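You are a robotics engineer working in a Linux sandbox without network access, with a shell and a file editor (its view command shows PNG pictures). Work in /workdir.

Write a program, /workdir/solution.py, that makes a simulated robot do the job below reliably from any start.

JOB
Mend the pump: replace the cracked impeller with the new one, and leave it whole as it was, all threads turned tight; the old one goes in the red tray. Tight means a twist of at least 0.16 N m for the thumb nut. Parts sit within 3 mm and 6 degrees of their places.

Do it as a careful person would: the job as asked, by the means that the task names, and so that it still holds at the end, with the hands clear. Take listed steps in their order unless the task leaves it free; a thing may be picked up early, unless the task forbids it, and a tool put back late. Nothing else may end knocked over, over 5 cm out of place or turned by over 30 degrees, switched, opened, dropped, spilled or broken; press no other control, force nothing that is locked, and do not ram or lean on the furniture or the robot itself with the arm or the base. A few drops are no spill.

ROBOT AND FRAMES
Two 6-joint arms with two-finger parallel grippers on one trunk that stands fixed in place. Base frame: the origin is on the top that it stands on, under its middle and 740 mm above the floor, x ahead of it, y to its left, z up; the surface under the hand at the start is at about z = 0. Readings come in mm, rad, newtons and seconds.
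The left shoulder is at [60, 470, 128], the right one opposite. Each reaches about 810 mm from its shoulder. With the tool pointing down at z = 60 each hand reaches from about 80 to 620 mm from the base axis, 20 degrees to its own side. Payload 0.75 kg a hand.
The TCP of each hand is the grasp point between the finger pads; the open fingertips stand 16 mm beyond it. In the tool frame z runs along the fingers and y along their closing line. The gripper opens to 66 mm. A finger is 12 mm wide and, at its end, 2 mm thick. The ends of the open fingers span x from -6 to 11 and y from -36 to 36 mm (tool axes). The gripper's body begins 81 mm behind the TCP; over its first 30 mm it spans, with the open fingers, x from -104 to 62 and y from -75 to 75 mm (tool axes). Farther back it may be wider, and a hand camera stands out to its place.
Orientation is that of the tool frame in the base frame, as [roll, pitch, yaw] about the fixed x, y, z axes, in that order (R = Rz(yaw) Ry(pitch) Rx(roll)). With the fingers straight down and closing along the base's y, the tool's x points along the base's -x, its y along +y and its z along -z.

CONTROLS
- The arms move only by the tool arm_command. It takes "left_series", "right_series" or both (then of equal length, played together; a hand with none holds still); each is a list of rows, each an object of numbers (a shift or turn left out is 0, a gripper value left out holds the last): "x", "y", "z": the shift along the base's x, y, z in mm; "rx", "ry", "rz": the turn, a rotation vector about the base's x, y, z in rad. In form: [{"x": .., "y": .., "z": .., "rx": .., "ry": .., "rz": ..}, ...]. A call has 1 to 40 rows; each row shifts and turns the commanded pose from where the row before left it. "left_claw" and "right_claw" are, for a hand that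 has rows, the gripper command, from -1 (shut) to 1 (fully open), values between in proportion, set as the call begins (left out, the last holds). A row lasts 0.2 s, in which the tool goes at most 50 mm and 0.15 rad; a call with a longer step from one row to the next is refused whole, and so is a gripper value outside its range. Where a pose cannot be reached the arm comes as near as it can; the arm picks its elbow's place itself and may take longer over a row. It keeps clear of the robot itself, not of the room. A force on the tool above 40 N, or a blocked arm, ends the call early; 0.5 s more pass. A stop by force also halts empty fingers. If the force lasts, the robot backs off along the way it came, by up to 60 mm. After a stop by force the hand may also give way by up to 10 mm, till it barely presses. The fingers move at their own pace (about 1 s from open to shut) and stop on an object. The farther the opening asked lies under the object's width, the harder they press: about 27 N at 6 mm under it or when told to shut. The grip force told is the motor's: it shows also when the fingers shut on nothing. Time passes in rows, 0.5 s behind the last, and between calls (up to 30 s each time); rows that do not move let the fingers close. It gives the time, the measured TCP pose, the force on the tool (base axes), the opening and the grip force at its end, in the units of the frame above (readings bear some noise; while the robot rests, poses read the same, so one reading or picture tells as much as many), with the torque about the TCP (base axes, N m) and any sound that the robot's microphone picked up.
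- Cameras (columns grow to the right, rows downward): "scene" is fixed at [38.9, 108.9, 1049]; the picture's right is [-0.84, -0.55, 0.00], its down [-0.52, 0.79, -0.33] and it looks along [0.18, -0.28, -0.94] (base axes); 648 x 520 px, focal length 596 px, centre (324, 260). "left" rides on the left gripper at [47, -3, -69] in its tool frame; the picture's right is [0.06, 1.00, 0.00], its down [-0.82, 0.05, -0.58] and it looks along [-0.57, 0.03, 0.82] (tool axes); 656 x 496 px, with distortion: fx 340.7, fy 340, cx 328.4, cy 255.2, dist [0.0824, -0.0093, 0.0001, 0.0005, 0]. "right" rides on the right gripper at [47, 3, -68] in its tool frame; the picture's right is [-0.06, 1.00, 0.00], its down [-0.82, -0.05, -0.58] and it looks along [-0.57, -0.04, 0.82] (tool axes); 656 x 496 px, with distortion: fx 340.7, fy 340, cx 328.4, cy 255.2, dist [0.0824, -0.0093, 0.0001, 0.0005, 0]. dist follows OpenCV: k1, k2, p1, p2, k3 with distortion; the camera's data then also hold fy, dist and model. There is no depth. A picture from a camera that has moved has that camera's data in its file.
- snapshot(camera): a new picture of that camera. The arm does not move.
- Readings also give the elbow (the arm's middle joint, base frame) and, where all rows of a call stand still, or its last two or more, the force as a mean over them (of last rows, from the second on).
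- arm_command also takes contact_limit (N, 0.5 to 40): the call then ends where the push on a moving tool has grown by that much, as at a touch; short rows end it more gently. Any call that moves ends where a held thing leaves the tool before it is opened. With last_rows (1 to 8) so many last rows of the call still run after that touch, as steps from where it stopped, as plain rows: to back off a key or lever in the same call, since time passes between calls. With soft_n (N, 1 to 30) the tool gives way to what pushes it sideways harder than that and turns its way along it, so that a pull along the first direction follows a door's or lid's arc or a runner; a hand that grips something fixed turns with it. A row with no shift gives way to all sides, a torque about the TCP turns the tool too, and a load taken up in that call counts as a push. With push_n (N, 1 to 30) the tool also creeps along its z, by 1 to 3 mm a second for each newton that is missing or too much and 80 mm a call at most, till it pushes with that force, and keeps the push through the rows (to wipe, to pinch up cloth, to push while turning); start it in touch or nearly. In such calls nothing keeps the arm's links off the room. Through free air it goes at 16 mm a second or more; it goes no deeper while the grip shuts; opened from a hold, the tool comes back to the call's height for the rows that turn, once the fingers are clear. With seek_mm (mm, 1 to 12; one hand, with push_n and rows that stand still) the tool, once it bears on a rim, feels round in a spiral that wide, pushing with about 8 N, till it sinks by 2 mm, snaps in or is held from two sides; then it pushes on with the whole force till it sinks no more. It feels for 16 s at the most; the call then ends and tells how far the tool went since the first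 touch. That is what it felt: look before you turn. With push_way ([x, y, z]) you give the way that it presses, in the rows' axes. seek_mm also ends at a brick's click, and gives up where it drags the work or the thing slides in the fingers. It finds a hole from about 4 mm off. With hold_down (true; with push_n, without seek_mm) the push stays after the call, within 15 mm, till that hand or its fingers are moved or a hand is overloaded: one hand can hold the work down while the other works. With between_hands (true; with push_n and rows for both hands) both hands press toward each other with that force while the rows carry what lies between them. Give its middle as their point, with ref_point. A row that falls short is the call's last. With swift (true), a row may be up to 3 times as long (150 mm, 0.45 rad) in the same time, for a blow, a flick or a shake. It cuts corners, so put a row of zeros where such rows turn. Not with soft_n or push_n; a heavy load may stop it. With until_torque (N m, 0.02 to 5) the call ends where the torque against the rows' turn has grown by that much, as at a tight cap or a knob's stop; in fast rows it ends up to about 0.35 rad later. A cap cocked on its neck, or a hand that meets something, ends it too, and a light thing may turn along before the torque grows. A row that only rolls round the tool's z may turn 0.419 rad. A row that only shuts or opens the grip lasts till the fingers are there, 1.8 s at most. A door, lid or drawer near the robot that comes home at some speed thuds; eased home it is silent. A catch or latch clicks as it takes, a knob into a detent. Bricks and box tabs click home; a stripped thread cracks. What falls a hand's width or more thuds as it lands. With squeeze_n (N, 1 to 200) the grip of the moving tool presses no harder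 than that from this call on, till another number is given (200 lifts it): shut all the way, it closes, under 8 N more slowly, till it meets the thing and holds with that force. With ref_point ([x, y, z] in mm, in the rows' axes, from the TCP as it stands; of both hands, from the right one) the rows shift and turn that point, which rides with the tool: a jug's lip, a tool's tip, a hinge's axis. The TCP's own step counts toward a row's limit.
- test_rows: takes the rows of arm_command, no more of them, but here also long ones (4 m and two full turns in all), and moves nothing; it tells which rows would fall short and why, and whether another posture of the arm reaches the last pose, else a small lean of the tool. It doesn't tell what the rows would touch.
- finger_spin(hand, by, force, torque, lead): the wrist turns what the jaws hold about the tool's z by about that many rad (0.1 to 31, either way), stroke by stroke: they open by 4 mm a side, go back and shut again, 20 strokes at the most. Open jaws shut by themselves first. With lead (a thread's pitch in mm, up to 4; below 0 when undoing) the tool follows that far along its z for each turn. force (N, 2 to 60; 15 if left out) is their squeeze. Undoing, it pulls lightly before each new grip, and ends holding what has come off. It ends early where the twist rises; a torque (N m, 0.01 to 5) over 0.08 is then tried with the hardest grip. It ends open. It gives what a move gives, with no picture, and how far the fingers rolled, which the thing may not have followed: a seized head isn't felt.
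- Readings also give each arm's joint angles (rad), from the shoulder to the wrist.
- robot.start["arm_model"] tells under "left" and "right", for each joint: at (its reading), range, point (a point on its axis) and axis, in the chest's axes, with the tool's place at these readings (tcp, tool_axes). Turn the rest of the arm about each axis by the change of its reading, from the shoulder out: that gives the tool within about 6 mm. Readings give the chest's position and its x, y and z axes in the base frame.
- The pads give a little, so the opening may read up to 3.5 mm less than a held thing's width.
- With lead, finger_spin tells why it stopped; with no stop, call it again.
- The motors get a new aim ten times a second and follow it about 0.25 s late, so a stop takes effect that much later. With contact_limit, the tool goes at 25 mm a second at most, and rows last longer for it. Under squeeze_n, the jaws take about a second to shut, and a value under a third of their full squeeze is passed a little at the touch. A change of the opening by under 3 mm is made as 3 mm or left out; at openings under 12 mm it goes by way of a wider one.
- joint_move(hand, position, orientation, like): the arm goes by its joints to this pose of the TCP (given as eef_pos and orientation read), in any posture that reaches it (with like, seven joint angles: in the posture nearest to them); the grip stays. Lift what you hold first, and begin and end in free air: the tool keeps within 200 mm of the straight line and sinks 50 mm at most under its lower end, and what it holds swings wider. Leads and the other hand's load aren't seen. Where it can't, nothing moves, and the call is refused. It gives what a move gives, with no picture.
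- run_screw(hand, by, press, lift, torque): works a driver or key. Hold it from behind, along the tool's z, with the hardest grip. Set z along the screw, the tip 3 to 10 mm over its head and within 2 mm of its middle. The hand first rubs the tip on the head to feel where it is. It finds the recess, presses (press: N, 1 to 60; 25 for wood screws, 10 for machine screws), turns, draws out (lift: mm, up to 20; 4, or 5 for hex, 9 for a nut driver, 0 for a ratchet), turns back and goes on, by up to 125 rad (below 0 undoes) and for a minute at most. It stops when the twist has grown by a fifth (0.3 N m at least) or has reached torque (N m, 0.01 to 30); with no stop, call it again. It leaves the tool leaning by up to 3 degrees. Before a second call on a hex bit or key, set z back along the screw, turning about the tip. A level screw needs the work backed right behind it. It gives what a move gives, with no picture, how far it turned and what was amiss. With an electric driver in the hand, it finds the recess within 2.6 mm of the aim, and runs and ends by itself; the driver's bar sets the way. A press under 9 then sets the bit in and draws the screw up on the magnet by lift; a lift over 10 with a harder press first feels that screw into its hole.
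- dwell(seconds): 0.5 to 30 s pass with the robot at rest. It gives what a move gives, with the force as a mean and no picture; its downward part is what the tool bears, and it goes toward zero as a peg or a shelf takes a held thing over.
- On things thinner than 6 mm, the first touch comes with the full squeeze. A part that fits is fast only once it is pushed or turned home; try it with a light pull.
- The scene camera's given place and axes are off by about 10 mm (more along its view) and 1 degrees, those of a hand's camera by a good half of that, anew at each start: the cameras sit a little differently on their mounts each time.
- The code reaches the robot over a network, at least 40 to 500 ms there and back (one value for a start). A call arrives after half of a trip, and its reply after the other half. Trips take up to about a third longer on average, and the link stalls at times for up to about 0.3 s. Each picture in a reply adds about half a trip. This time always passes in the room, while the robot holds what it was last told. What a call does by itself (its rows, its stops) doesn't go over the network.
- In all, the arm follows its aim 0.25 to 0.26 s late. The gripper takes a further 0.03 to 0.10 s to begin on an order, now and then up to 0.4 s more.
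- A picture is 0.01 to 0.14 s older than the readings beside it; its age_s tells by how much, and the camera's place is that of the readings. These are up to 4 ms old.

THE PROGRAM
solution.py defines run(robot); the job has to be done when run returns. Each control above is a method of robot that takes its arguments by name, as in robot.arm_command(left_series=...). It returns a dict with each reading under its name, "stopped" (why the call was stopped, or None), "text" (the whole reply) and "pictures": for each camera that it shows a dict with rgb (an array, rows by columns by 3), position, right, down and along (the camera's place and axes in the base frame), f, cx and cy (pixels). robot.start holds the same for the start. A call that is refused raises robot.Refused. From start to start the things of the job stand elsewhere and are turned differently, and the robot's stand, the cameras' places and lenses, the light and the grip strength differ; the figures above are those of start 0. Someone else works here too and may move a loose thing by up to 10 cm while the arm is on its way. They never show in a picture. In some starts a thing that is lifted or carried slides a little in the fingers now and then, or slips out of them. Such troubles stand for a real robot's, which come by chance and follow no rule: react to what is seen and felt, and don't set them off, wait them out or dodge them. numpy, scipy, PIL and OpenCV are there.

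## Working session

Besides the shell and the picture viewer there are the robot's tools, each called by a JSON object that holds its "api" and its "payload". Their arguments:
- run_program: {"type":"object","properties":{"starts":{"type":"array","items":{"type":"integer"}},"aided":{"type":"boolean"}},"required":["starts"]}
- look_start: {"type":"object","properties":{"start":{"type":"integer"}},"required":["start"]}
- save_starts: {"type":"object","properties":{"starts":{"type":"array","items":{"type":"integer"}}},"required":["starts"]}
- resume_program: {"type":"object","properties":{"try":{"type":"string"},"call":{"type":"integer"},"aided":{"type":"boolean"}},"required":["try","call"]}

Start 0 reads:
time_s: 0.0
left_eef_pos: [350.0, 57.4, 232.3]
left_orientation: [3.128, -0.009, 3.141]
left_wrist_force: [-0.7, 0.8, -0.3]
left_torque: [0.0, -0.02, -0.01]
left_opening: 66.0
left_grasp_force: 0.2
left_joint angles: [0.958, 0.62, 0.0, 0.632, 0.0, 1.906, 0.956]
left_elbow: [188.0, 287.9, 338.0]
right_eef_pos: [271.5, -227.9, 313.4]
right_orientation: [-3.135, -0.007, -3.14]
right_wrist_force: [1.1, 0.8, 0.4]
right_torque: [0.0, 0.02, -0.01]
right_opening: 66.0
right_grasp_force: 0.1
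right_joint angles: [0.853, -0.082, 0.0, 1.379, 0.0, 1.855, 0.85]
right_elbow: [82.9, -444.0, 432.0]
chest position: [0.0, 0.1, 128.0]
chest axes: [[1.0, -0.0004, 0.0], [0.0004, 1.0, 0.0], [0.0, 0.0, 1.0]]
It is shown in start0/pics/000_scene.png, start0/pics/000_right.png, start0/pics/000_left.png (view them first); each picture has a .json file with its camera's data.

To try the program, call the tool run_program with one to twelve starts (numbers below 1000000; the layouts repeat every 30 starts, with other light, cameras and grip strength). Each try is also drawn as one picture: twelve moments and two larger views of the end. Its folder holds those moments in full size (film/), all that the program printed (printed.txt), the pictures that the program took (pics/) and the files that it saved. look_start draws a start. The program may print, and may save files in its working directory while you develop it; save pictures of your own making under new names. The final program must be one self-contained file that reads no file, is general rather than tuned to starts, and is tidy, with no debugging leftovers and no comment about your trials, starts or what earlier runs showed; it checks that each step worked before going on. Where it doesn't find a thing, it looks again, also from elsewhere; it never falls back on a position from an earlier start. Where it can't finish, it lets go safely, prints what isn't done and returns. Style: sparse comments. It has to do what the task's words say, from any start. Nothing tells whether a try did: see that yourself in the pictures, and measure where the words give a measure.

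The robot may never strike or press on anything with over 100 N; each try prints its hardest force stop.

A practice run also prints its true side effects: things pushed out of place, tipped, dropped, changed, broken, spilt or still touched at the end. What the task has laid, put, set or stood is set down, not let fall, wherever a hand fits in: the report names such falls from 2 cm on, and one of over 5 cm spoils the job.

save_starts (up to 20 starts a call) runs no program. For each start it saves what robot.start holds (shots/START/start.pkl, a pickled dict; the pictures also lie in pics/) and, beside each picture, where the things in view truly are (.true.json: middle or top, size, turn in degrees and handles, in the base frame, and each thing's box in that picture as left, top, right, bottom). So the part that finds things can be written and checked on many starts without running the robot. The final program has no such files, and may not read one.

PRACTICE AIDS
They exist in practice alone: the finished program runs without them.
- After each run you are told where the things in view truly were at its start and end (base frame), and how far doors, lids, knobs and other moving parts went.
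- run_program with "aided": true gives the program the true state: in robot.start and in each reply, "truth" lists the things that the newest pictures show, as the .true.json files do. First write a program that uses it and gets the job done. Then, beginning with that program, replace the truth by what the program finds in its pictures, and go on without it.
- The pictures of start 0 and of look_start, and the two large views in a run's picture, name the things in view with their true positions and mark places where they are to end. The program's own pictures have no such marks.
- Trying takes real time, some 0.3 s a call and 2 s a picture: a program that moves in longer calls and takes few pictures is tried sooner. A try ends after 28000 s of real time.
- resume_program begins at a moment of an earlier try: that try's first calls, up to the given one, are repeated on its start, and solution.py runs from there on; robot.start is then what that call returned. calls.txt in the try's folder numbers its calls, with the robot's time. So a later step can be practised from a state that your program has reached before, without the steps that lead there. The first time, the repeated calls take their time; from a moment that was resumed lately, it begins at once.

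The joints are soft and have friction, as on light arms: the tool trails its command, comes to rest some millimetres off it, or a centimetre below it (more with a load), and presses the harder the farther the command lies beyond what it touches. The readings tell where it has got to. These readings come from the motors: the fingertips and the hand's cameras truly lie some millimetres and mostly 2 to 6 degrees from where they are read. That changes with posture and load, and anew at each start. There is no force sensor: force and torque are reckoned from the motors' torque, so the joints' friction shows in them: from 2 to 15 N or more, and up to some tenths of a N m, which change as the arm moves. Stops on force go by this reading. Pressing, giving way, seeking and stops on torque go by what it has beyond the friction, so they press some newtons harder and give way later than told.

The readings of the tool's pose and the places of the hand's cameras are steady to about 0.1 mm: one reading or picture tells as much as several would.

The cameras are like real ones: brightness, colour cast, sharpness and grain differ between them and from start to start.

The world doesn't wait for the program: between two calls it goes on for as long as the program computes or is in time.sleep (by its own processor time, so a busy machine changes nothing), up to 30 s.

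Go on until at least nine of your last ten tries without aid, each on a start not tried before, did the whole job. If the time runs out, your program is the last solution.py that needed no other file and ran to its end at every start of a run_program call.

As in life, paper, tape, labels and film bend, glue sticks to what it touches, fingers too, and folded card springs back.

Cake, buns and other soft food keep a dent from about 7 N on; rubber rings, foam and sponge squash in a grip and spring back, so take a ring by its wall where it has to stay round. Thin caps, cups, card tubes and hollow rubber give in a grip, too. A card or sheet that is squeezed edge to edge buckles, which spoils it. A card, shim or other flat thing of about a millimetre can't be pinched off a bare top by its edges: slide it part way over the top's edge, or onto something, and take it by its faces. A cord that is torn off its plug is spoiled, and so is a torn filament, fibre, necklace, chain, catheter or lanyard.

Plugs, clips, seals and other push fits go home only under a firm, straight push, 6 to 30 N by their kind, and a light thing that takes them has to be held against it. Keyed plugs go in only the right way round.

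```bash
cd /workdir; ls -laR . | head -50; cat start0/pics/*.json; nproc; free -g; python3 -c "import cv2, scipy, numpy; print(cv2.__version__, scipy.__version__, numpy.__version__)"; python3 --version
```

```text
.:
total 16
drwxr-xr-x  4 agent agent 4096 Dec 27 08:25 .
drwxr-xr-x 22 root  root  4096 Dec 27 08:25 ..
drwxr-xr-x  2 agent agent 4096 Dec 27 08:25 pics
drwxr-xr-x  3 agent agent 4096 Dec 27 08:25 start0

./pics:
total 8
drwxr-xr-x 2 agent agent 4096 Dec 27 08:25 .
drwxr-xr-x 4 agent agent 4096 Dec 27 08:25 ..

./start0:
total 12
drwxr-xr-x 3 agent agent 4096 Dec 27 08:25 .
drwxr-xr-x 4 agent agent 4096 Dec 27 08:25 ..
drwxr-xr-x 2 agent agent 4096 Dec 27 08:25 pics

./start0/pics:
total 1264
drwxr-xr-x 2 agent agent   4096 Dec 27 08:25 .
drwxr-xr-x 3 agent agent   4096 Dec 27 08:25 ..
-rw-r--r-- 1 agent agent    272 Jan  1  1970 000_left.json
-rw-r--r-- 1 agent agent 327809 Jan  1  1970 000_left.png
-rw-r--r-- 1 agent agent    274 Jan  1  1970 000_right.json
-rw-r--r-- 1 agent agent 434818 Jan  1  1970 000_right.png
-rw-r--r-- 1 agent agent    195 Jan  1  1970 000_scene.json
-rw-r--r-- 1 agent agent 502824 Jan  1  1970 000_scene.png
{"position": [303.8, 53.4, 300.4], "right": [-0.0582, 0.9982, 0.0134], "down": [0.8209, 0.0402, 0.5697], "along": [0.5681, 0.0442, -0.8218], "f": 340.7, "cx": 328.4, "cy": 255.2, "fy": 340.0, "dist": [0.0824, -0.0093, 0.0001, 0.0005, 0], "model": "radial", "age_s": 0.044}{"position": [225.1, -223.5, 381.1], "right": [0.0596, 0.9982, -0.0085], "down": [0.8201, -0.0442, 0.5705], "along": [0.5691, -0.041, -0.8212], "f": 340.7, "cx": 328.4, "cy": 255.2, "fy": 340.0, "dist": [0.0824, -0.0093, 0.0001, 0.0005, 0], "model": "radial", "age_s": 0.04}{"position": [38.9, 108.9, 1049.0], "right": [-0.8354, -0.5496, 0.0], "down": [-0.5185, 0.7882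, -0.3315], "along": [0.1822, -0.277, -0.9434], "f": 596.4, "cx": 324.0, "cy": 260.0, "age_s": 0.021}2
               total        used        free      shared  buff/cache   available
Mem:               3           0           3           0           0           3
Swap:              0           0           0
4.12.0 1.16.1 2.3.5
Python 3.13.15
```

View /workdir/start0/pics/000_scene.png

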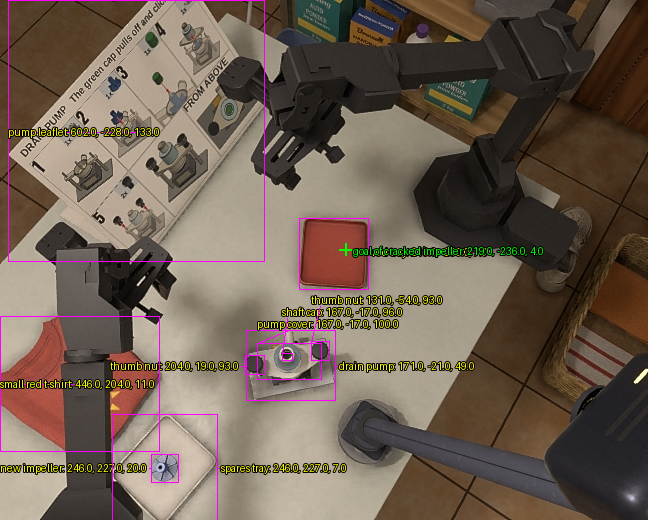

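View /workdir/start0/pics/000_right.png

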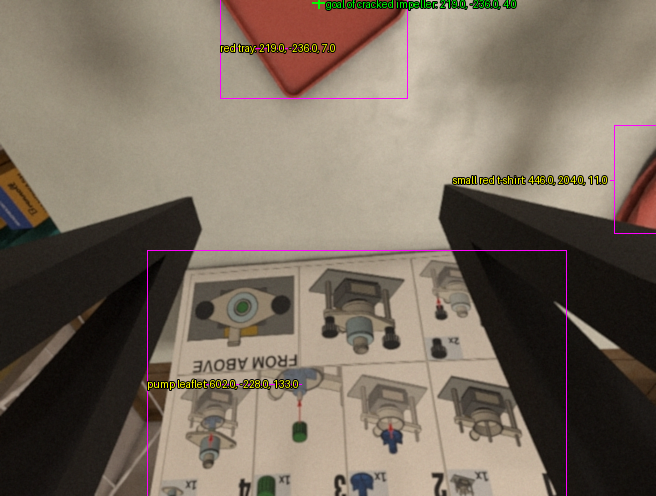

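View /workdir/start0/pics/000_left.png

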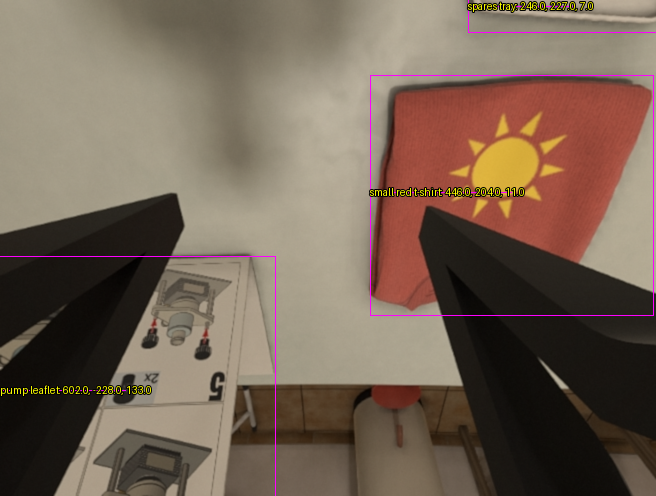

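{"api": "save_starts", "payload": {"starts": [0,1,2,3,4,5,6,7,8,9,10,11,12,13,14,15,16,17,18,19]}}

```text
shots/0: start.pkl, pics/000_scene.true.json, pics/000_right.true.json, pics/000_left.true.json
shots/1: start.pkl, pics/000_scene.true.json, pics/000_right.true.json, pics/000_left.true.json
shots/2: start.pkl, pics/000_scene.true.json, pics/000_right.true.json, pics/000_left.true.json
shots/3: start.pkl, pics/000_scene.true.json, pics/000_right.true.json, pics/000_left.true.json
shots/4: start.pkl, pics/000_scene.true.json, pics/000_right.true.json, pics/000_left.true.json
shots/5: start.pkl, pics/000_scene.true.json, pics/000_right.true.json, pics/000_left.true.json
shots/6: start.pkl, pics/000_scene.true.json, pics/000_right.true.json, pics/000_left.true.json
shots/7: start.pkl, pics/000_scene.true.json, pics/000_right.true.json, pics/000_left.true.json
shots/8: start.pkl, pics/000_scene.true.json, pics/000_right.true.json, pics/000_left.true.json
shots/9: start.pkl, pics/000_scene.true.json, pics/000_right.true.json, pics/000_left.true.json
shots/10: start.pkl, pics/000_scene.true.json, pics/000_right.true.json, pics/000_left.true.json
shots/11: start.pkl, pics/000_scene.true.json, pics/000_right.true.json, pics/000_left.true.json
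shots/12: start.pkl, pics/000_scene.true.json, pics/000_right.true.json, pics/000_left.true.json
shots/13: start.pkl, pics/000_scene.true.json, pics/000_right.true.json, pics/000_left.true.json
shots/14: start.pkl, pics/000_scene.true.json, pics/000_right.true.json, pics/000_left.true.json
shots/15: start.pkl, pics/000_scene.true.json, pics/000_right.true.json, pics/000_left.true.json
shots/16: start.pkl, pics/000_scene.true.json, pics/000_right.true.json, pics/000_left.true.json
shots/17: start.pkl, pics/000_scene.true.json, pics/000_right.true.json, pics/000_left.true.json
shots/18: start.pkl, pics/000_scene.true.json, pics/000_right.true.json, pics/000_left.true.json
shots/19: start.pkl, pics/000_scene.true.json, pics/000_right.true.json, pics/000_left.true.json
```

{"api": "look_start", "payload": {"start": 1}}

```text
time_s: 0.0
left_eef_pos: [329.4, 130.8, 234.3]
left_orientation: [3.133, -0.007, 3.138]
left_wrist_force: [-0.4, -0.1, -0.4]
left_torque: [-0.01, 0.02, 0.01]
left_opening: 66.0
left_grasp_force: 0.1
left_joint angles: [0.899, 0.271, 0.0, 1.192, 0.0, 1.693, 0.897]
left_elbow: [146.0, 361.9, 400.9]
right_eef_pos: [314.8, -162.6, 234.7]
right_orientation: [-3.133, -0.005, 3.141]
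right_wrist_force: [-0.4, 0.2, 0.3]
right_torque: [0.0, 0.04, 0.01]
right_opening: 66.0
right_grasp_force: 0.0
right_joint angles: [0.88, 0.145, 0.0, 1.367, 0.0, 1.642, 0.878]
right_elbow: [125.2, -391.9, 416.0]
chest position: [-0.0, 0.0, 127.9]
chest axes: [[1.0, -0.0004, 0.0], [0.0004, 1.0, 0.0], [0.0, 0.0, 1.0]]
pictures: runs/002_start1/pics/000_scene.png, runs/002_start1/pics/000_right.png, runs/002_start1/pics/000_left.png
```

{"api": "save_starts", "payload": {"starts": [20,21,22,23,24,25,26,27,28,29,30,31,32,33,34,35,36,37,38,39]}}

```text
shots/20: start.pkl, pics/000_scene.true.json, pics/000_right.true.json, pics/000_left.true.json
shots/21: start.pkl, pics/000_scene.true.json, pics/000_right.true.json, pics/000_left.true.json
shots/22: start.pkl, pics/000_scene.true.json, pics/000_right.true.json, pics/000_left.true.json
shots/23: start.pkl, pics/000_scene.true.json, pics/000_right.true.json, pics/000_left.true.json
shots/24: start.pkl, pics/000_scene.true.json, pics/000_right.true.json, pics/000_left.true.json
shots/25: start.pkl, pics/000_scene.true.json, pics/000_right.true.json, pics/000_left.true.json
shots/26: start.pkl, pics/000_scene.true.json, pics/000_right.true.json, pics/000_left.true.json
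shots/27: start.pkl, pics/000_scene.true.json, pics/000_right.true.json, pics/000_left.true.json
shots/28: start.pkl, pics/000_scene.true.json, pics/000_right.true.json, pics/000_left.true.json
shots/29: start.pkl, pics/000_scene.true.json, pics/000_right.true.json, pics/000_left.true.json
shots/30: start.pkl, pics/000_scene.true.json, pics/000_right.true.json, pics/000_left.true.json
shots/31: start.pkl, pics/000_scene.true.json, pics/000_right.true.json, pics/000_left.true.json
shots/32: start.pkl, pics/000_scene.true.json, pics/000_right.true.json, pics/000_left.true.json
shots/33: start.pkl, pics/000_scene.true.json, pics/000_right.true.json, pics/000_left.true.json
shots/34: start.pkl, pics/000_scene.true.json, pics/000_right.true.json, pics/000_left.true.json
shots/35: start.pkl, pics/000_scene.true.json, pics/000_right.true.json, pics/000_left.true.json
shots/36: start.pkl, pics/000_scene.true.json, pics/000_right.true.json, pics/000_left.true.json
shots/37: start.pkl, pics/000_scene.true.json, pics/000_right.true.json, pics/000_left.true.json
shots/38: start.pkl, pics/000_scene.true.json, pics/000_right.true.json, pics/000_left.true.json
shots/39: start.pkl, pics/000_scene.true.json, pics/000_right.true.json, pics/000_left.true.json
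```

```bash
cd /workdir; ls shots/0 shots/0/pics; cat shots/0/pics/000_scene.true.json; python3 -c "
import pickle
d=pickle.load(open('shots/0/start.pkl','rb'))
for k,v in d.items():
    if k=='pictures':
        for c,p in v.items(): print(c,{a:(b if a!='rgb' else b.shape) for a,b in p.items()})
    else: print(k,':',v)
"
```

```text
shots/0:
pics
start.pkl

shots/0/pics:
000_left.json
000_left.png
000_left.true.json
000_right.json
000_right.png
000_right.true.json
000_scene.json
000_scene.png
000_scene.true.json
{"time_s": 0.0, "things": [{"name": "drain pump", "centre": [171.0, -21.0, 49.0], "size": [140.0, 90.0, 97.0], "yaw": -135.0, "tilt": 0, "foot_top_z": [0.0, 97.0], "box": [246, 330, 335, 400]}, {"name": "new impeller", "centre": [246.0, 227.0, 20.0], "size": [42.0, 42.0, 31.0], "yaw": 174.0, "tilt": 0, "foot_top_z": [4.0, 35.0], "box": [151, 454, 178, 482]}, {"name": "pump cover", "centre": [167.0, -17.0, 100.0], "size": [123.0, 57.0, 56.0], "yaw": -135.0, "tilt": 0, "foot_top_z": [72.0, 128.0], "box": [257, 343, 321, 379]}, {"name": "shaft cap", "centre": [167.0, -17.0, 96.0], "size": [15.0, 15.0, 14.0], "yaw": -135.0, "tilt": 0, "foot_top_z": [89.0, 103.0], "box": [282, 353, 292, 360]}, {"name": "thumb nut", "centre": [204.0, 19.0, 93.0], "size": [27.0, 27.0, 31.0], "yaw": -135.0, "tilt": 0, "foot_top_z": [78.0, 109.0], "box": [245, 355, 264, 374]}, {"name": "thumb nut", "centre": [131.0, -54.0, 93.0], "size": [27.0, 27.0, 31.0], "yaw": -135.0, "tilt": 0, "foot_top_z": [78.0, 109.0], "box": [311, 341, 329, 360]}, {"name": "red tray", "top": [219.0, -236.0, 4.0], "size": [114.0, 104.0], "yaw": -61.0}, {"name": "small red t-shirt", "centre": [446.0, 204.0, 11.0], "corners": [[346.0, 114.0, 17.0], [549.0, 107.0, 2.0], [546.0, 299.0, 10.0], [351.0, 292.0, 19.0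]], "top_z": 34.0, "own_corners": [[555.0, 231.0, 12.0], [555.0, 157.0, 8.0], [476.0, 138.0, 9.0], [474.0, 269.0, 11.0]], "lies_open": 0.27, "neck": [558.0, 209.0, 8.0], "box": [0, 316, 159, 451]}, {"name": "spares tray", "centre": [246.0, 227.0, 7.0], "size": [130.0, 120.0, 13.0], "yaw": -96.0, "tilt": 0, "foot_top_z": [0.0, 13.0], "box": [112, 414, 217, 520]}, {"name": "red tray", "centre": [219.0, -236.0, 7.0], "size": [130.0, 120.0, 13.0], "yaw": -61.0, "tilt": 0, "foot_top_z": [0.0, 13.0], "box": [299, 218, 368, 289]}, {"name": "pump leaflet", "centre": [602.0, -228.0, 133.0], "size": [420.0, 193.0, 265.0], "yaw": -88.0, "tilt": 0, "foot_top_z": [0.0, 265.0], "box": [8, 0, 264, 261]}]}stopped : None
text : time_s: 0.0
left_eef_pos: [350.0, 57.4, 232.3]
left_orientation: [3.128, -0.009, 3.141]
left_wrist_force: [-0.7, 0.8, -0.3]
left_torque: [0.0, -0.02, -0.01]
left_opening: 66.0
left_grasp_force: 0.2
left_joint angles: [0.958, 0.62, 0.0, 0.632, 0.0, 1.906, 0.956]
left_elbow: [188.0, 287.9, 338.0]
right_eef_pos: [271.5, -227.9, 313.4]
right_orientation: [-3.135, -0.007, -3.14]
right_wrist_force: [1.1, 0.8, 0.4]
right_torque: [0.0, 0.02, -0.01]
right_opening: 66.0
right_grasp_force: 0.1
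right_joint angles: [0.853, -0.082, 0.0, 1.379, 0.0, 1.855, 0.85]
right_elbow: [82.9, -444.0, 432.0]
chest position: [0.0, 0.1, 128.0]
chest axes: [[1.0, -0.0004, 0.0], [0.0004, 1.0, 0.0], [0.0, 0.0, 1.0]]
time_s : 0.0
left_eef_pos : [350.0, 57.4, 232.3]
left_orientation : [3.128, -0.009, 3.141]
left_wrist_force : [-0.7, 0.8, -0.3]
left_torque : [0.0, -0.02, -0.01]
left_opening : 66.0
left_grasp_force : 0.2
left_joint angles : [0.958, 0.62, 0.0, 0.632, 0.0, 1.906, 0.956]
left_elbow : [188.0, 287.9, 338.0]
right_eef_pos : [271.5, -227.9, 313.4]
right_orientation : [-3.135, -0.007, -3.14]
right_wrist_force : [1.1, 0.8, 0.4]
right_torque : [0.0, 0.02, -0.01]
right_opening : 66.0
right_grasp_force : 0.1
right_joint angles : [0.853, -0.082, 0.0, 1.379, 0.0, 1.855, 0.85]
right_elbow : [82.9, -444.0, 432.0]
chest position : [0.0, 0.1, 128.0]
chest axes : [[1.0, -0.0004, 0.0], [0.0004, 1.0, 0.0], [0.0, 0.0, 1.0]]
scene {'position': array([  38.9,  108.9, 1049. ]), 'right': array([-0.8354, -0.5496,  0.    ]), 'down': array([-0.5185,  0.7882, -0.3315]), 'along': array([ 0.1822, -0.277 , -0.9434]), 'f': 596.4, 'cx': 324.0, 'cy': 260.0, 'age_s': 0.021, 'rgb': (520, 648, 3)}
right {'position': array([ 225.1, -223.5,  381.1]), 'right': array([ 0.0596,  0.9982, -0.0085]), 'down': array([ 0.8201, -0.0442,  0.5705]), 'along': array([ 0.5691, -0.041 , -0.8212]), 'f': 340.7, 'cx': 328.4, 'cy': 255.2, 'fy': 340.0, 'dist': array([ 0.0824, -0.0093,  0.0001,  0.0005,  0.    ]), 'model': 'radial', 'age_s': 0.04, 'rgb': (496, 656, 3)}
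left {'position': array([303.8,  53.4, 300.4]), 'right': array([-0.0582,  0.9982,  0.0134]), 'down': array([0.8209, 0.0402, 0.5697]), 'along': array([ 0.5681,  0.0442, -0.8218]), 'f': 340.7, 'cx': 328.4, 'cy': 255.2, 'fy': 340.0, 'dist': array([ 0.0824, -0.0093,  0.0001,  0.0005,  0.    ]), 'model': 'radial', 'age_s': 0.044, 'rgb': (496, 656, 3)}
arm_model : {'left': {'at': [0.95819, 0.61889, 0.0, 0.63268, -0.00017, 1.90642, 0.95679], 'range': [[-3.05433, 3.05433], [-1.81514, 1.22173], [0.0, 0.0], [0.03491, 3.10669], [-3.05433, 3.05433], [-1.8326, 2.19911], [-3.05433, 3.05433]], 'point': [[60.0, 470.0, -48.0], [60.0, 470.0, 0.0], [60.0, 470.0, 0.0], [188.0, 287.9, 209.9], [297.2, 132.6, 272.6], [351.8, 54.9, 304.0], [350.8, 56.3, 199.3]], 'axis': [[0.0, 0.0, -1.0], [0.8181, 0.575, 0.0], [0.0, 0.0, 0.0], [0.8181, 0.575, 0.0], [-0.546, 0.7768, -0.3139], [0.8181, 0.5751, 0.0001], [0.0093, -0.0134, 0.9999]], 'slides': [False, False, False, False, False, False, False], 'tcp': [350.0, 57.6, 104.3], 'tool_axes': [[-1.0, 0.0004, 0.0085], [0.0006, 0.9999, 0.0134], [-0.0085, 0.0134, -0.9999]]}, 'right': {'at': [0.85312, -0.08168, 0.0, 1.37829, 0.0007, 1.85563, 0.85067], 'range': [[-3.05433, 3.05433], [-1.81514, 1.22173], [0.0, 0.0], [0.03491, 3.10669], [-3.05433, 3.05433], [-1.8326, 2.19911], [-3.05433, 3.05433]], 'point': [[60.0, -470.0, -48.0], [60.0, -470.0, 0.0], [60.0, -470.0, 0.0], [82.9, -443.7, 303.9], [209.6, -298.7, 358.0], [272.9, -226.2, 385.1], [272.1, -227.0, 280.4]], 'axis': [[0.0, 0.0, 1.0], [-0.7533, 0.6577, 0.0], [0.0, 0.0, 0.0], [-0.7533, 0.6577, 0.0], [0.6331, 0.7252, 0.2707], [-0.7534, 0.6576, 0.0006], [-0.0076, -0.0077, -0.9999]], 'slides': [False, False, False, False, False, False, False], 'tcp': [271.4, -227.7, 185.4], 'tool_axes': [[-1.0, -0.0017, 0.0068],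 [-0.0017, 1.0, -0.0077], [-0.0068, -0.0077, -0.9999]]}}
```

View /workdir/runs/002_start1/pics/000_scene.png

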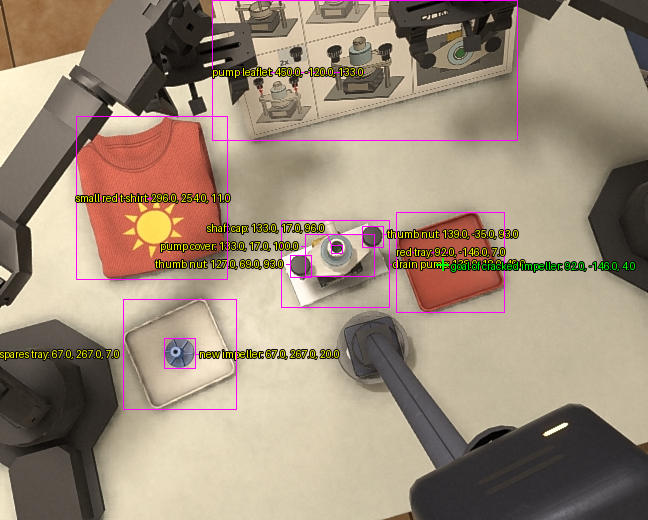

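```bash
cd /workdir; mkdir -p dev; cat > dev/tab.py <<'E'
import json,pickle,numpy as np,cv2
for s in range(40):
    d=pickle.load(open(f'shots/{s}/start.pkl','rb'))
    t=json.load(open(f'shots/{s}/pics/000_scene.true.json'))['things']
    print('---',s,'cam',d['pictures']['scene']['position'],d['pictures']['scene']['f'],'L',d['left_eef_pos'],'R',d['right_eef_pos'])
    if s<30:
      print('   '+' | '.join(f"{x['name']} {[int(v) for v in x.get('centre',[])]} {x.get('yaw')}" for x in t if 'centre' in x and x['name'] not in('shaft cap','thumb nut')))
E
python3 dev/tab.py
cat > dev/sheet.py <<'E'
import sys,cv2,numpy as np
def sheet(files,out,cols=3,scale=1.0,labels=None):
    ims=[]
    for i,f in enumerate(files):
        im=cv2.imread(f) if isinstance(f,str) else f.copy()
        im=cv2.resize(im,None,fx=scale,fy=scale,interpolation=cv2.INTER_AREA if scale<1 else cv2.INTER_CUBIC)
        lab=labels[i] if labels else (f[-28:] if isinstance(f,str) else str(i))
        cv2.putText(im,lab,(3,14),0,0.45,(0,255,255),1)
        ims.append(im)
    h=max(i.shape[0] for i in ims);w=max(i.shape[1] for i in ims)
    rows=(len(ims)+cols-1)//cols
    S=np.zeros((rows*h,cols*w,3),np.uint8)
    for k,im in enumerate(ims): S[(k//cols)*h:(k//cols)*h+im.shape[0],(k%cols)*w:(k%cols)*w+im.shape[1]]=im
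    cv2.imwrite(out,S)
if __name__=='__main__':
    sheet(sys.argv[4:],sys.argv[1],int(sys.argv[2]),float(sys.argv[3]))
E
python3 dev/sheet.py dev/s1.png 4 0.7 $(for i in $(seq 2 13); do echo shots/$i/pics/000_scene.png; done)
```

```text
--- 0 cam [  38.9  108.9 1049. ] 596.4 L [350.0, 57.4, 232.3] R [271.5, -227.9, 313.4]
   drain pump [171, -21, 49] -135.0 | new impeller [246, 227, 20] 174.0 | pump cover [167, -17, 100] -135.0 | small red t-shirt [446, 204, 11] None | spares tray [246, 227, 7] -96.0 | red tray [219, -236, 7] -61.0 | pump leaflet [602, -228, 133] -88.0
--- 1 cam [ -52.1   80.9 1017. ] 693.2 L [329.4, 130.8, 234.3] R [314.8, -162.6, 234.7]
   drain pump [138, 18, 49] -83.0 | new impeller [67, 267, 20] -170.0 | pump cover [133, 17, 100] -83.0 | pump leaflet [450, -120, 133] -90.0 | small red t-shirt [296, 254, 11] None | red tray [92, -146, 7] -87.0 | spares tray [67, 267, 7] -80.0
--- 2 cam [ 273.2  192.6 1036.8] 586.8 L [326.5, 138.5, 262.1] R [319.9, -153.3, 235.3]
   drain pump [193, -31, 49] 114.0 | new impeller [99, -258, 20] -24.0 | pump cover [197, -29, 100] 114.0 | red tray [135, 172, 7] 88.0 | spares tray [99, -258, 7] 66.0
--- 3 cam [  57.5  -87.4 1026. ] 589.2 L [319.8, 151.7, 234.7] R [340.1, -98.2, 233.2]
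   drain pump [207, 58, 49] -49.0 | new impeller [206, 281, 20] -162.0 | pump cover [203, 55, 100] -49.0 | pump leaflet [555, -123, 133] -89.0 | small red t-shirt [396, 254, 11] None | spares tray [206, 281, 7] -72.0 | red tray [169, -221, 7] -51.0
--- 4 cam [-138.1  -24.8  996.3] 714.3 L [314.0, 164.5, 234.5] R [343.8, -87.7, 232.9]
   drain pump [152, 55, 49] -96.0 | new impeller [209, 290, 20] -167.0 | pump cover [147, 55, 100] -96.0 | pump leaflet [550, -120, 133] -90.0 | small red t-shirt [396, 254, 11] None | red tray [234, -198, 7] -84.0 | spares tray [209, 290, 7] -77.0
--- 5 cam [  96.6   22.  1022.4] 661.8 L [303.5, 184.5, 272.4] R [284.8, -56.3, 264.2]
   drain pump [254, 71, 49] -87.0 | new impeller [239, 336, 20] 180.0 | pump cover [249, 71, 100] -87.0 | small red t-shirt [446, 254, 11] None | red tray [271, -223, 7] -102.0 | spares tray [239, 336, 7] -90.0 | pump leaflet [604, -101, 133] -89.0
--- 6 cam [  36.1  -66.4 1063.3] 502.0 L [313.3, 165.7, 234.4] R [327.8, -133.3, 234.1]
   drain pump [125, 38, 49] -73.0 | new impeller [178, 293, 20] -144.0 | pump cover [120, 37, 100] -73.0 | small red t-shirt [396, 254, 11] None | red tray [235, -200, 7] -90.0 | pump leaflet [553, -128, 133] -90.0 | spares tray [178, 293, 7] -54.0
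--- 7 cam [-9.0000e-01  1.4150e+02  1.0277e+03] 594.6 L [320.3, 152.2, 234.6] R [314.9, -161.5, 235.2]
   drain pump [151, 42, 49] -30.0 | new impeller [167, 230, 20] 175.0 | pump cover [149, 38, 100] -30.0 | small red t-shirt [396, 204, 11] None | pump leaflet [550, -170, 133] -90.0 | red tray [184, -260, 7] -72.0 | spares tray [167, 230, 7] -95.0
--- 8 cam [-191.2  528.4  782.8] 663.8 L [336.5, 113.2, 274.0] R [310.5, -170.3, 235.1]
   drain pump [249, 13, 49] -89.0 | new impeller [188, 334, 20] 160.0 | pump cover [243, 12, 100] -89.0 | red tray [213, -183, 7] -88.0 | pump leaflet [551, -129, 133] -90.0 | small red t-shirt [396, 254, 11] None | spares tray [188, 334, 7] -110.0
--- 9 cam [ -35.7 -224.7 1072.3] 673.3 L [396.1, 469.6, 204.8] R [281.6, -396.4, 365.0]
   drain pump [141, -64, 49] -95.0 | new impeller [119, 205, 20] 176.0 | pump cover [136, -63, 100] -95.0 | small red t-shirt [346, 204, 11] None | red tray [141, -269, 7] -85.0 | pump leaflet [502, -188, 133] -89.0 | spares tray [119, 205, 7] -94.0
--- 10 cam [-324.9  -44.5 1387.5] 714.3 L [395.4, 469.7, 204.5] R [261.9, -325.9, 350.6]
   drain pump [219, -61, 49] -53.0 | new impeller [93, 233, 20] -167.0 | pump cover [215, -64, 100] -53.0 | small red t-shirt [296, 204, 11] None | pump leaflet [451, -159, 133] -89.0 | red tray [77, -275, 7] -89.0 | spares tray [93, 233, 7] -77.0
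--- 11 cam [-424.6  646.1  991.1] 714.3 L [296.1, 195.1, 292.6] R [349.2, -59.5, 233.1]
   drain pump [224, 85, 49] -77.0 | new impeller [203, 274, 20] -155.0 | pump cover [219, 84, 100] -77.0 | pump leaflet [551, -151, 133] -89.0 | small red t-shirt [396, 254, 11] None | red tray [204, -211, 7] -65.0 | spares tray [203, 274, 7] -65.0
--- 12 cam [-307.3 -140.8 1361.6] 714.3 L [376.1, 403.1, 260.2] R [396.1, -469.8, 205.0]
   drain pump [167, 105, 49] -96.0 | new impeller [211, 328, 20] 180.0 | pump cover [161, 105, 100] -96.0 | small red t-shirt [396, 254, 11] None | spares tray [211, 328, 7] -90.0 | pump leaflet [550, -120, 133] -90.0 | red tray [167, -157, 7] -85.0
--- 13 cam [ -87.2   19.3 1027.9] 714.3 L [324.2, 143.6, 283.4] R [304.6, -180.3, 260.8]
   drain pump [168, 13, 49] -112.0 | new impeller [88, 237, 20] -164.0 | pump cover [163, 15, 100] -112.0 | pump leaflet [454, -166, 133] -89.0 | small red t-shirt [296, 204, 11] None | red tray [74, -190, 7] -68.0 | spares tray [88, 237, 7] -74.0
--- 14 cam [-112.1 -480.4  841.2] 670.9 L [350.6, 52.8, 232.8] R [336.6, -248.0, 235.5]
   drain pump [230, -26, 49] -126.0 | new impeller [211, 255, 20] -167.0 | pump cover [226, -23, 100] -126.0 | pump leaflet [550, -170, 133] -90.0 | red tray [191, -265, 7] -101.0 | small red t-shirt [396, 204, 11] None | spares tray [211, 255, 7] -77.0
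--- 15 cam [  36.2 -349.2 1039.5] 645.2 L [274.3, 316.6, 364.4] R [395.8, -470.3, 204.1]
   drain pump [126, 86, 49] -109.0 | new impeller [203, 316, 20] -152.0 | pump cover [121, 88, 100] -109.0 | spares tray [203, 316, 7] -62.0 | small red t-shirt [396, 254, 11] None | pump leaflet [552, -111, 133] -89.0 | red tray [195, -150, 7] -65.0
--- 16 cam [-238.3 -142.1 1327.8] 714.3 L [333.1, 122.1, 269.1] R [350.5, -228.8, 235.0]
   drain pump [215, 19, 49] -27.0 | new impeller [182, 269, 20] 151.0 | pump cover [213, 14, 100] -27.0 | pump leaflet [550, -170, 133] -90.0 | red tray [202, -241, 7] -124.0 | small red t-shirt [396, 204, 11] None | spares tray [182, 269, 7] -119.0
--- 17 cam [  38.7 -224.9  968.5] 642.4 L [319.6, 153.7, 233.9] R [328.8, -132.6, 234.2]
   drain pump [265, 58, 49] -60.0 | new impeller [216, 257, 20] 177.0 | pump cover [260, 55, 100] -60.0 | small red t-shirt [396, 254, 11] None | pump leaflet [550, -120, 133] -90.0 | red tray [211, -211, 7] -129.0 | spares tray [216, 257, 7] -93.0
--- 18 cam [-173.7   15.2 1331. ] 714.3 L [349.8, 229.6, 235.4] R [351.0, -48.9, 233.0]
   drain pump [185, 94, 49] -104.0 | new impeller [202, 284, 20] 173.0 | pump cover [180, 96, 100] -104.0 | small red t-shirt [396, 254, 11] None | pump leaflet [550, -120, 133] -90.0 | spares tray [202, 284, 7] -97.0 | red tray [184, -216, 7] -80.0
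--- 19 cam [  35.5  102.  1045.9] 555.6 L [320.1, 153.3, 280.9] R [322.2, -146.8, 235.0]
   drain pump [178, 49, 49] -118.0 | new impeller [260, 273, 20] -180.0 | pump cover [174, 51, 100] -118.0 | red tray [252, -230, 7] -67.0 | small red t-shirt [446, 204, 11] None | pump leaflet [599, -164, 133] -90.0 | spares tray [260, 273, 7] -90.0
--- 20 cam [-102.3  224.3 1087.4] 644.4 L [395.7, 470.8, 204.2] R [291.4, -300.7, 339.6]
   drain pump [179, -48, 49] -54.0 | new impeller [165, 200, 20] -178.0 | pump cover [175, -51, 100] -54.0 | small red t-shirt [346, 204, 11] None | pump leaflet [506, -182, 133] -90.0 | red tray [118, -222, 7] -96.0 | spares tray [165, 200, 7] -88.0
--- 21 cam [  82.    92.5 1010.2] 579.2 L [326.8, 136.3, 234.6] R [329.9, -127.5, 233.7]
   drain pump [253, 43, 49] -89.0 | new impeller [218, 284, 20] -175.0 | pump cover [248, 43, 100] -89.0 | red tray [244, -216, 7] -112.0 | small red t-shirt [446, 254, 11] None | spares tray [218, 284, 7] -85.0 | pump leaflet [600, -120, 133] -90.0
--- 22 cam [-208.5  187.6 1365.6] 714.3 L [442.3, 382.7, 234.9] R [289.9, -6.0, 232.4]
   drain pump [164, 93, 49] -93.0 | new impeller [240, 336, 20] 165.0 | pump cover [159, 94, 100] -93.0 | small red t-shirt [446, 254, 11] None | red tray [262, -207, 7] -79.0 | spares tray [240, 336, 7] -105.0 | pump leaflet [601, -122, 133] -89.0
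--- 23 cam [ 371.4  172.1 1024.7] 661.3 L [351.7, 46.6, 232.6] R [347.7, -232.6, 257.3]
   drain pump [197, -71, 49] 69.0 | new impeller [95, -285, 20] -11.0 | pump cover [202, -73, 100] 69.0 | spares tray [95, -285, 7] 79.0 | red tray [68, 156, 7] 82.0
--- 24 cam [-222.9   11.8 1335.6] 714.3 L [364.4, 287.1, 280.8] R [289.8, -13.1, 233.1]
   drain pump [171, 94, 49] -54.0 | new impeller [179, 280, 20] 161.0 | pump cover [166, 91, 100] -54.0 | small red t-shirt [396, 254, 11] None | pump leaflet [550, -120, 133] -90.0 | red tray [225, -221, 7] -81.0 | spares tray [179, 280, 7] -109.0
--- 25 cam [-41.8  46.9 956.5] 714.3 L [307.7, 175.5, 235.3] R [275.9, -89.5, 282.2]
   drain pump [309, 40, 49] -93.0 | new impeller [272, 253, 20] -175.0 | pump cover [304, 40, 100] -93.0 | spares tray [272, 253, 7] -85.0 | small red t-shirt [446, 254, 11] None | red tray [279, -134, 7] -67.0 | pump leaflet [600, -120, 133] -90.0
--- 26 cam [-463.6  921.9  956.7] 714.3 L [396.5, 470.2, 274.1] R [362.8, -348.0, 279.1]
   drain pump [166, -40, 49] -103.0 | new impeller [68, 243, 20] 176.0 | pump cover [161, -39, 100] -103.0 | pump leaflet [450, -170, 133] -90.0 | small red t-shirt [296, 204, 11] None | red tray [81, -256, 7] -108.0
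--- 27 cam [  35.3 -345.9 1015.8] 635.9 L [323.6, 266.5, 291.1] R [396.0, -470.2, 204.0]
   drain pump [171, 101, 49] -117.0 | new impeller [218, 284, 20] 172.0 | pump cover [166, 103, 100] -117.0 | small red t-shirt [396, 254, 11] None | spares tray [218, 284, 7] -98.0 | pump leaflet [549, -153, 133] -90.0 | red tray [174, -192, 7] -122.0
--- 28 cam [-163.  -216.6 1360.8] 714.3 L [307.0, 177.9, 290.2] R [333.2, -120.6, 234.3]
   drain pump [305, 57, 49] -86.0 | new impeller [182, 283, 20] 150.0 | pump cover [299, 57, 100] -86.0 | pump leaflet [550, -209, 133] -89.0 | red tray [179, -167, 7] -111.0 | small red t-shirt [396, 254, 11] None | spares tray [182, 283, 7] -120.0
--- 29 cam [ 332.8    6.5 1034.6] 598.0 L [358.9, 214.9, 233.9] R [347.9, -63.8, 232.5]
   drain pump [180, -11, 49] 91.0 | new impeller [84, -296, 20] 1.0 | pump cover [185, -11, 100] 91.0 | red tray [73, 228, 7] 115.0 | spares tray [84, -296, 7] 91.0
--- 30 cam [   5.7  137.1 1035.4] 601.8 L [289.9, 18.1, 232.4] R [379.6, -328.2, 234.8]
--- 31 cam [-196.8 -326.8 1295.9] 714.3 L [337.7, 107.6, 233.7] R [317.5, -157.3, 272.4]
--- 32 cam [ 326.4   -4.5 1052. ] 518.7 L [317.9, 156.7, 235.3] R [319.6, -153.4, 235.2]
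--- 33 cam [-279.6  113.  1290.9] 714.3 L [314.6, 162.3, 234.8] R [331.1, -125.5, 234.0]
--- 34 cam [-100.7 -128.6 1364.7] 714.3 L [316.1, 160.9, 280.5] R [345.3, -79.7, 232.8]
--- 35 cam [  91.6  -17.8 1020. ] 652.2 L [313.8, 165.6, 235.2] R [347.2, -72.2, 233.4]
--- 36 cam [  23.7    2.7 1066. ] 542.6 L [324.3, 143.8, 234.2] R [323.4, -143.2, 234.2]
--- 37 cam [  22.1  -21.  1051.8] 495.8 L [331.8, 124.7, 265.0] R [329.2, -130.0, 233.8]
--- 38 cam [  26.1   29.2 1034.9] 685.2 L [337.2, 109.6, 233.3] R [312.6, -166.5, 235.2]
--- 39 cam [-246.3  676.   787.5] 549.3 L [396.0, 470.0, 204.5] R [275.7, -314.8, 358.1]
```

View /workdir/dev/s1.png

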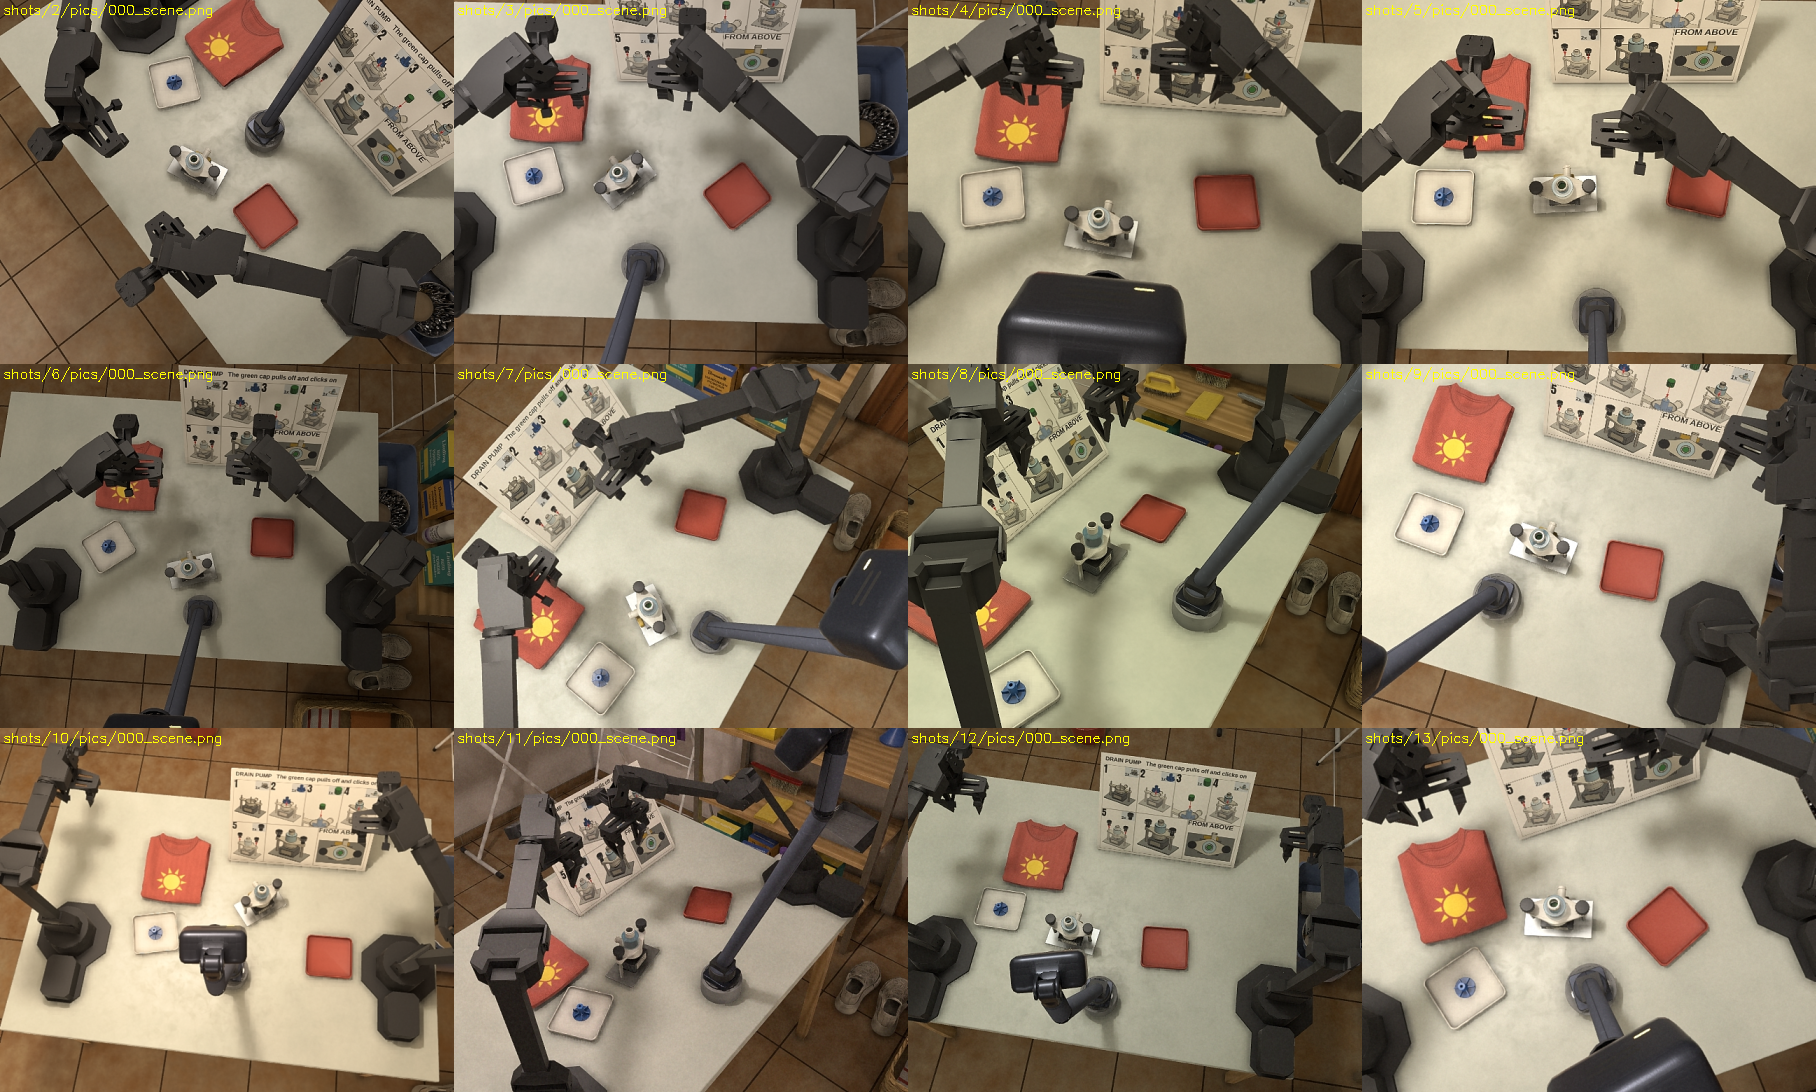

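```bash
cd /workdir; cat > solution.py <<'E'
import numpy as np, cv2, pickle, os, sys
from scipy.spatial.transform import Rotation as Rot

def Rm(o): return Rot.from_euler('xyz', o).as_matrix()
DOWN = np.diag([-1., 1, -1])
def Rz(a): return Rot.from_rotvec([0,0,a]).as_matrix()
def Ry(a): return Rot.from_rotvec([0,a,0]).as_matrix()

def run(robot):
    print(os.getcwd(), sys.version)
    st = {'last': robot.start}
    T = {t['name']: t for t in robot.start['truth']}
    print(robot.start['truth'])
    def go(h, p, R, **kw):
        r = st['last']
        p0 = np.array(r[h+'_eef_pos']); R0 = Rm(r[h+'_orientation'])
        d = np.array(p)-p0; w = Rot.from_matrix(R@R0.T).as_rotvec()
        n = int(max(np.linalg.norm(d)/35, np.linalg.norm(w)/0.12, 1))+1
        row = dict(zip(['x','y','z','rx','ry','rz'], map(float, np.r_[d, w]/n)))
        r = robot.arm_command(**{h+'_series': [row]*n}, **kw)
        st['last'] = r
        print(h, 'want', p, 'got', r[h+'_eef_pos'], r[h+'_orientation'], r['stopped'], list(r['pictures']), r['time_s'])
        return r
    def snap(c):
        r = robot.snapshot(camera=c)
        print(r.keys()); print(r['text'])
        return r
    r = go('right', [380,-228,250], Ry(-0.5)@DOWN)
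    print(r['text']); print(r.keys())
    snap('right')
    go('right', [450,-120,230], Ry(-0.5)@DOWN); snap('right')
    go('right', [450,-330,230], Ry(-0.5)@DOWN); snap('right')
    go('right', [250,-228,250], DOWN)
    c = np.array(T['pump cover']['centre'])
    go('left', [246-20,227,70], DOWN); snap('left')
    go('left', [246,227,200], DOWN); snap('left')
    go('right', [c[0],c[1],200], DOWN); snap('right')
    go('right', [c[0],c[1],160], DOWN); snap('right')
    go('right', [c[0],c[1],160], Rz(np.pi/4)@DOWN); snap('right')
    go('right', [c[0],c[1],160], Rz(np.pi*3/4)@DOWN); snap('right')
    print(st['last']['text'])
    print(st['last'].get('truth'))
E
```

```text
(no output)
```

{"api": "run_program", "payload": {"starts": [0], "aided": true}}

```text
start 0: the program ran to its end; ended at 25 s after 19 calls; force stops 0; side effects: none; picture: runs/004_start0/film.png
truly, at the start (base frame, mm): drain pump middle [171.0, -21.0, 49.0], turned -135.0 degrees; new impeller middle [246.0, 227.0, 20.0], turned 174.0 degrees; pump cover middle [167.0, -17.0, 100.0], turned -135.0 degrees; shaft cap middle [167.0, -17.0, 96.0], turned -135.0 degrees; thumb nut middle [204.0, 19.0, 93.0], turned -135.0 degrees; thumb nut middle [131.0, -54.0, 93.0], turned -135.0 degrees; red tray top [219.0, -236.0, 4.0], turned -61.0 degrees; small red t-shirt middle [446.0, 204.0, 11.0], its own corners (two of the hem, then the upper outer ends) [[555.0, 231.0, 12.0], [555.0, 157.0, 8.0], [476.0, 138.0, 9.0], [474.0, 269.0, 11.0]], the middle of its top edge [558.0, 209.0, 8.0], 27% lying open; spares tray middle [246.0, 227.0, 7.0], turned -96.0 degrees; red tray middle [219.0, -236.0, 7.0], turned -61.0 degrees; pump leaflet middle [602.0, -228.0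, 133.0], turned -88.0 degrees
truly, at the end (base frame, mm): drain pump middle [171.0, -21.0, 49.0], turned -135.0 degrees; new impeller middle [246.0, 227.0, 20.0], turned 174.0 degrees; pump cover middle [167.0, -17.0, 100.0], turned -135.0 degrees; shaft cap middle [167.0, -17.0, 96.0], turned -135.0 degrees; thumb nut middle [204.0, 19.0, 93.0], turned -135.0 degrees; thumb nut middle [131.0, -54.0, 93.0], turned -135.0 degrees; spares tray middle [246.0, 227.0, 7.0], turned -96.0 degrees; red tray middle [219.0, -236.0, 7.0], turned -61.0 degrees; small red t-shirt middle [446.0, 204.0, 11.0], its own corners (two of the hem, then the upper outer ends) [[555.0, 231.0, 12.0], [555.0, 157.0, 8.0], [476.0, 138.0, 9.0], [474.0, 269.0, 11.0]], the middle of its top edge [558.0, 209.0, 8.0], 27% lying open
ken', 'truth', 'pictures'])
taken
right want [np.float64(167.0), np.float64(-17.0), 160] got [167.7, -18.8, 156.3] [3.126, 0.002, -0.786] None [] 24.6
dict_keys(['stopped', 'text', 'taken', 'truth', 'pictures'])
taken
time_s: 24.6
left_eef_pos: [245.4, 225.4, 197.2]
left_orientation: [3.141, 0.0, 3.141]
left_wrist_force: [0.0, -1.6, -0.2]
left_torque: [0.01, -0.02, -0.04]
left_opening: 66.0
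left_grasp_force: 0.1
left_joint angles: [0.922, -0.166, 0.0, 1.861, 0.0, 1.449, 0.922]
left_elbow: [65.0, 463.1, 433.9]
right_eef_pos: [167.7, -18.8, 156.3]
right_orientation: [3.126, 0.002, -0.786]
right_wrist_force: [-2.0, -3.6, -1.7]
right_torque: [0.12, -0.04, -0.02]
right_opening: 66.0
right_grasp_force: 0.2
right_joint angles: [1.332, 0.384, 0.0, 1.279, 0.009, 1.492, -1.025]
right_elbow: [100.0, -307.1, 383.8]
right joints allow a turn about the tool's z of: [4.014, -1.92]
chest position: [0.0, 0.1, 128.0]
chest axes: [[1.0, 0.0, 0.0], [0.0, 1.0, 0.0], [0.0, 0.0, 1.0]]
[{'name': 'drain pump', 'centre': [171.0, -21.0, 49.0], 'size': [140.0, 90.0, 97.0], 'yaw': -135.0, 'tilt': 0, 'foot_top_z': [0.0, 97.0]}, {'name': 'new impeller', 'centre': [246.0, 227.0, 20.0], 'size': [42.0, 42.0, 31.0], 'yaw': 174.0, 'tilt': 0, 'foot_top_z': [4.0, 35.0]}, {'name': 'pump cover', 'centre': [167.0, -17.0, 100.0], 'size': [123.0, 57.0, 56.0], 'yaw': -135.0, 'tilt': 0, 'foot_top_z': [72.0, 128.0]}, {'name': 'shaft cap', 'centre': [167.0, -17.0, 96.0], 'size': [15.0, 15.0, 14.0], 'yaw': -135.0, 'tilt': 0, 'foot_top_z': [89.0, 103.0]}, {'name': 'thumb nut', 'centre': [204.0, 19.0, 93.0], 'size': [27.0, 27.0, 31.0], 'yaw': -135.0, 'tilt': 0, 'foot_top_z': [78.0, 109.0]}, {'name': 'thumb nut', 'centre': [131.0, -54.0, 93.0], 'size': [27.0, 27.0, 31.0], 'yaw': -135.0, 'tilt': 0, 'foot_top_z': [78.0, 109.0]}, {'name': 'red tray', 'top': [219.0, -236.0, 4.0], 'size': [114.0, 104.0], 'yaw': -61.0}, {'name': 'spares tray', 'centre': [246.0, 227.0, 7.0], 'size': [130.0, 120.0, 13.0], 'yaw': -96.0, 'tilt': 0, 'foot_top_z': [0.0, 13.0]}, {'name': 'red tray', 'centre': [219.0, -236.0, 7.0], 'size': [130.0, 120.0, 13.0], 'yaw': -61.0, 'tilt': 0, 'foot_top_z': [0.0, 13.0]}, {'name': 'small red t-shirt',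 'centre': [446.0, 204.0, 11.0], 'corners': [[346.0, 114.0, 17.0], [549.0, 107.0, 2.0], [546.0, 299.0, 10.0], [351.0, 292.0, 19.0]], 'top_z': 34.0, 'own_corners': [[555.0, 231.0, 12.0], [555.0, 157.0, 8.0], [476.0, 138.0, 9.0], [474.0, 269.0, 11.0]], 'lies_open': 0.27, 'neck': [558.0, 209.0, 8.0]}]
```

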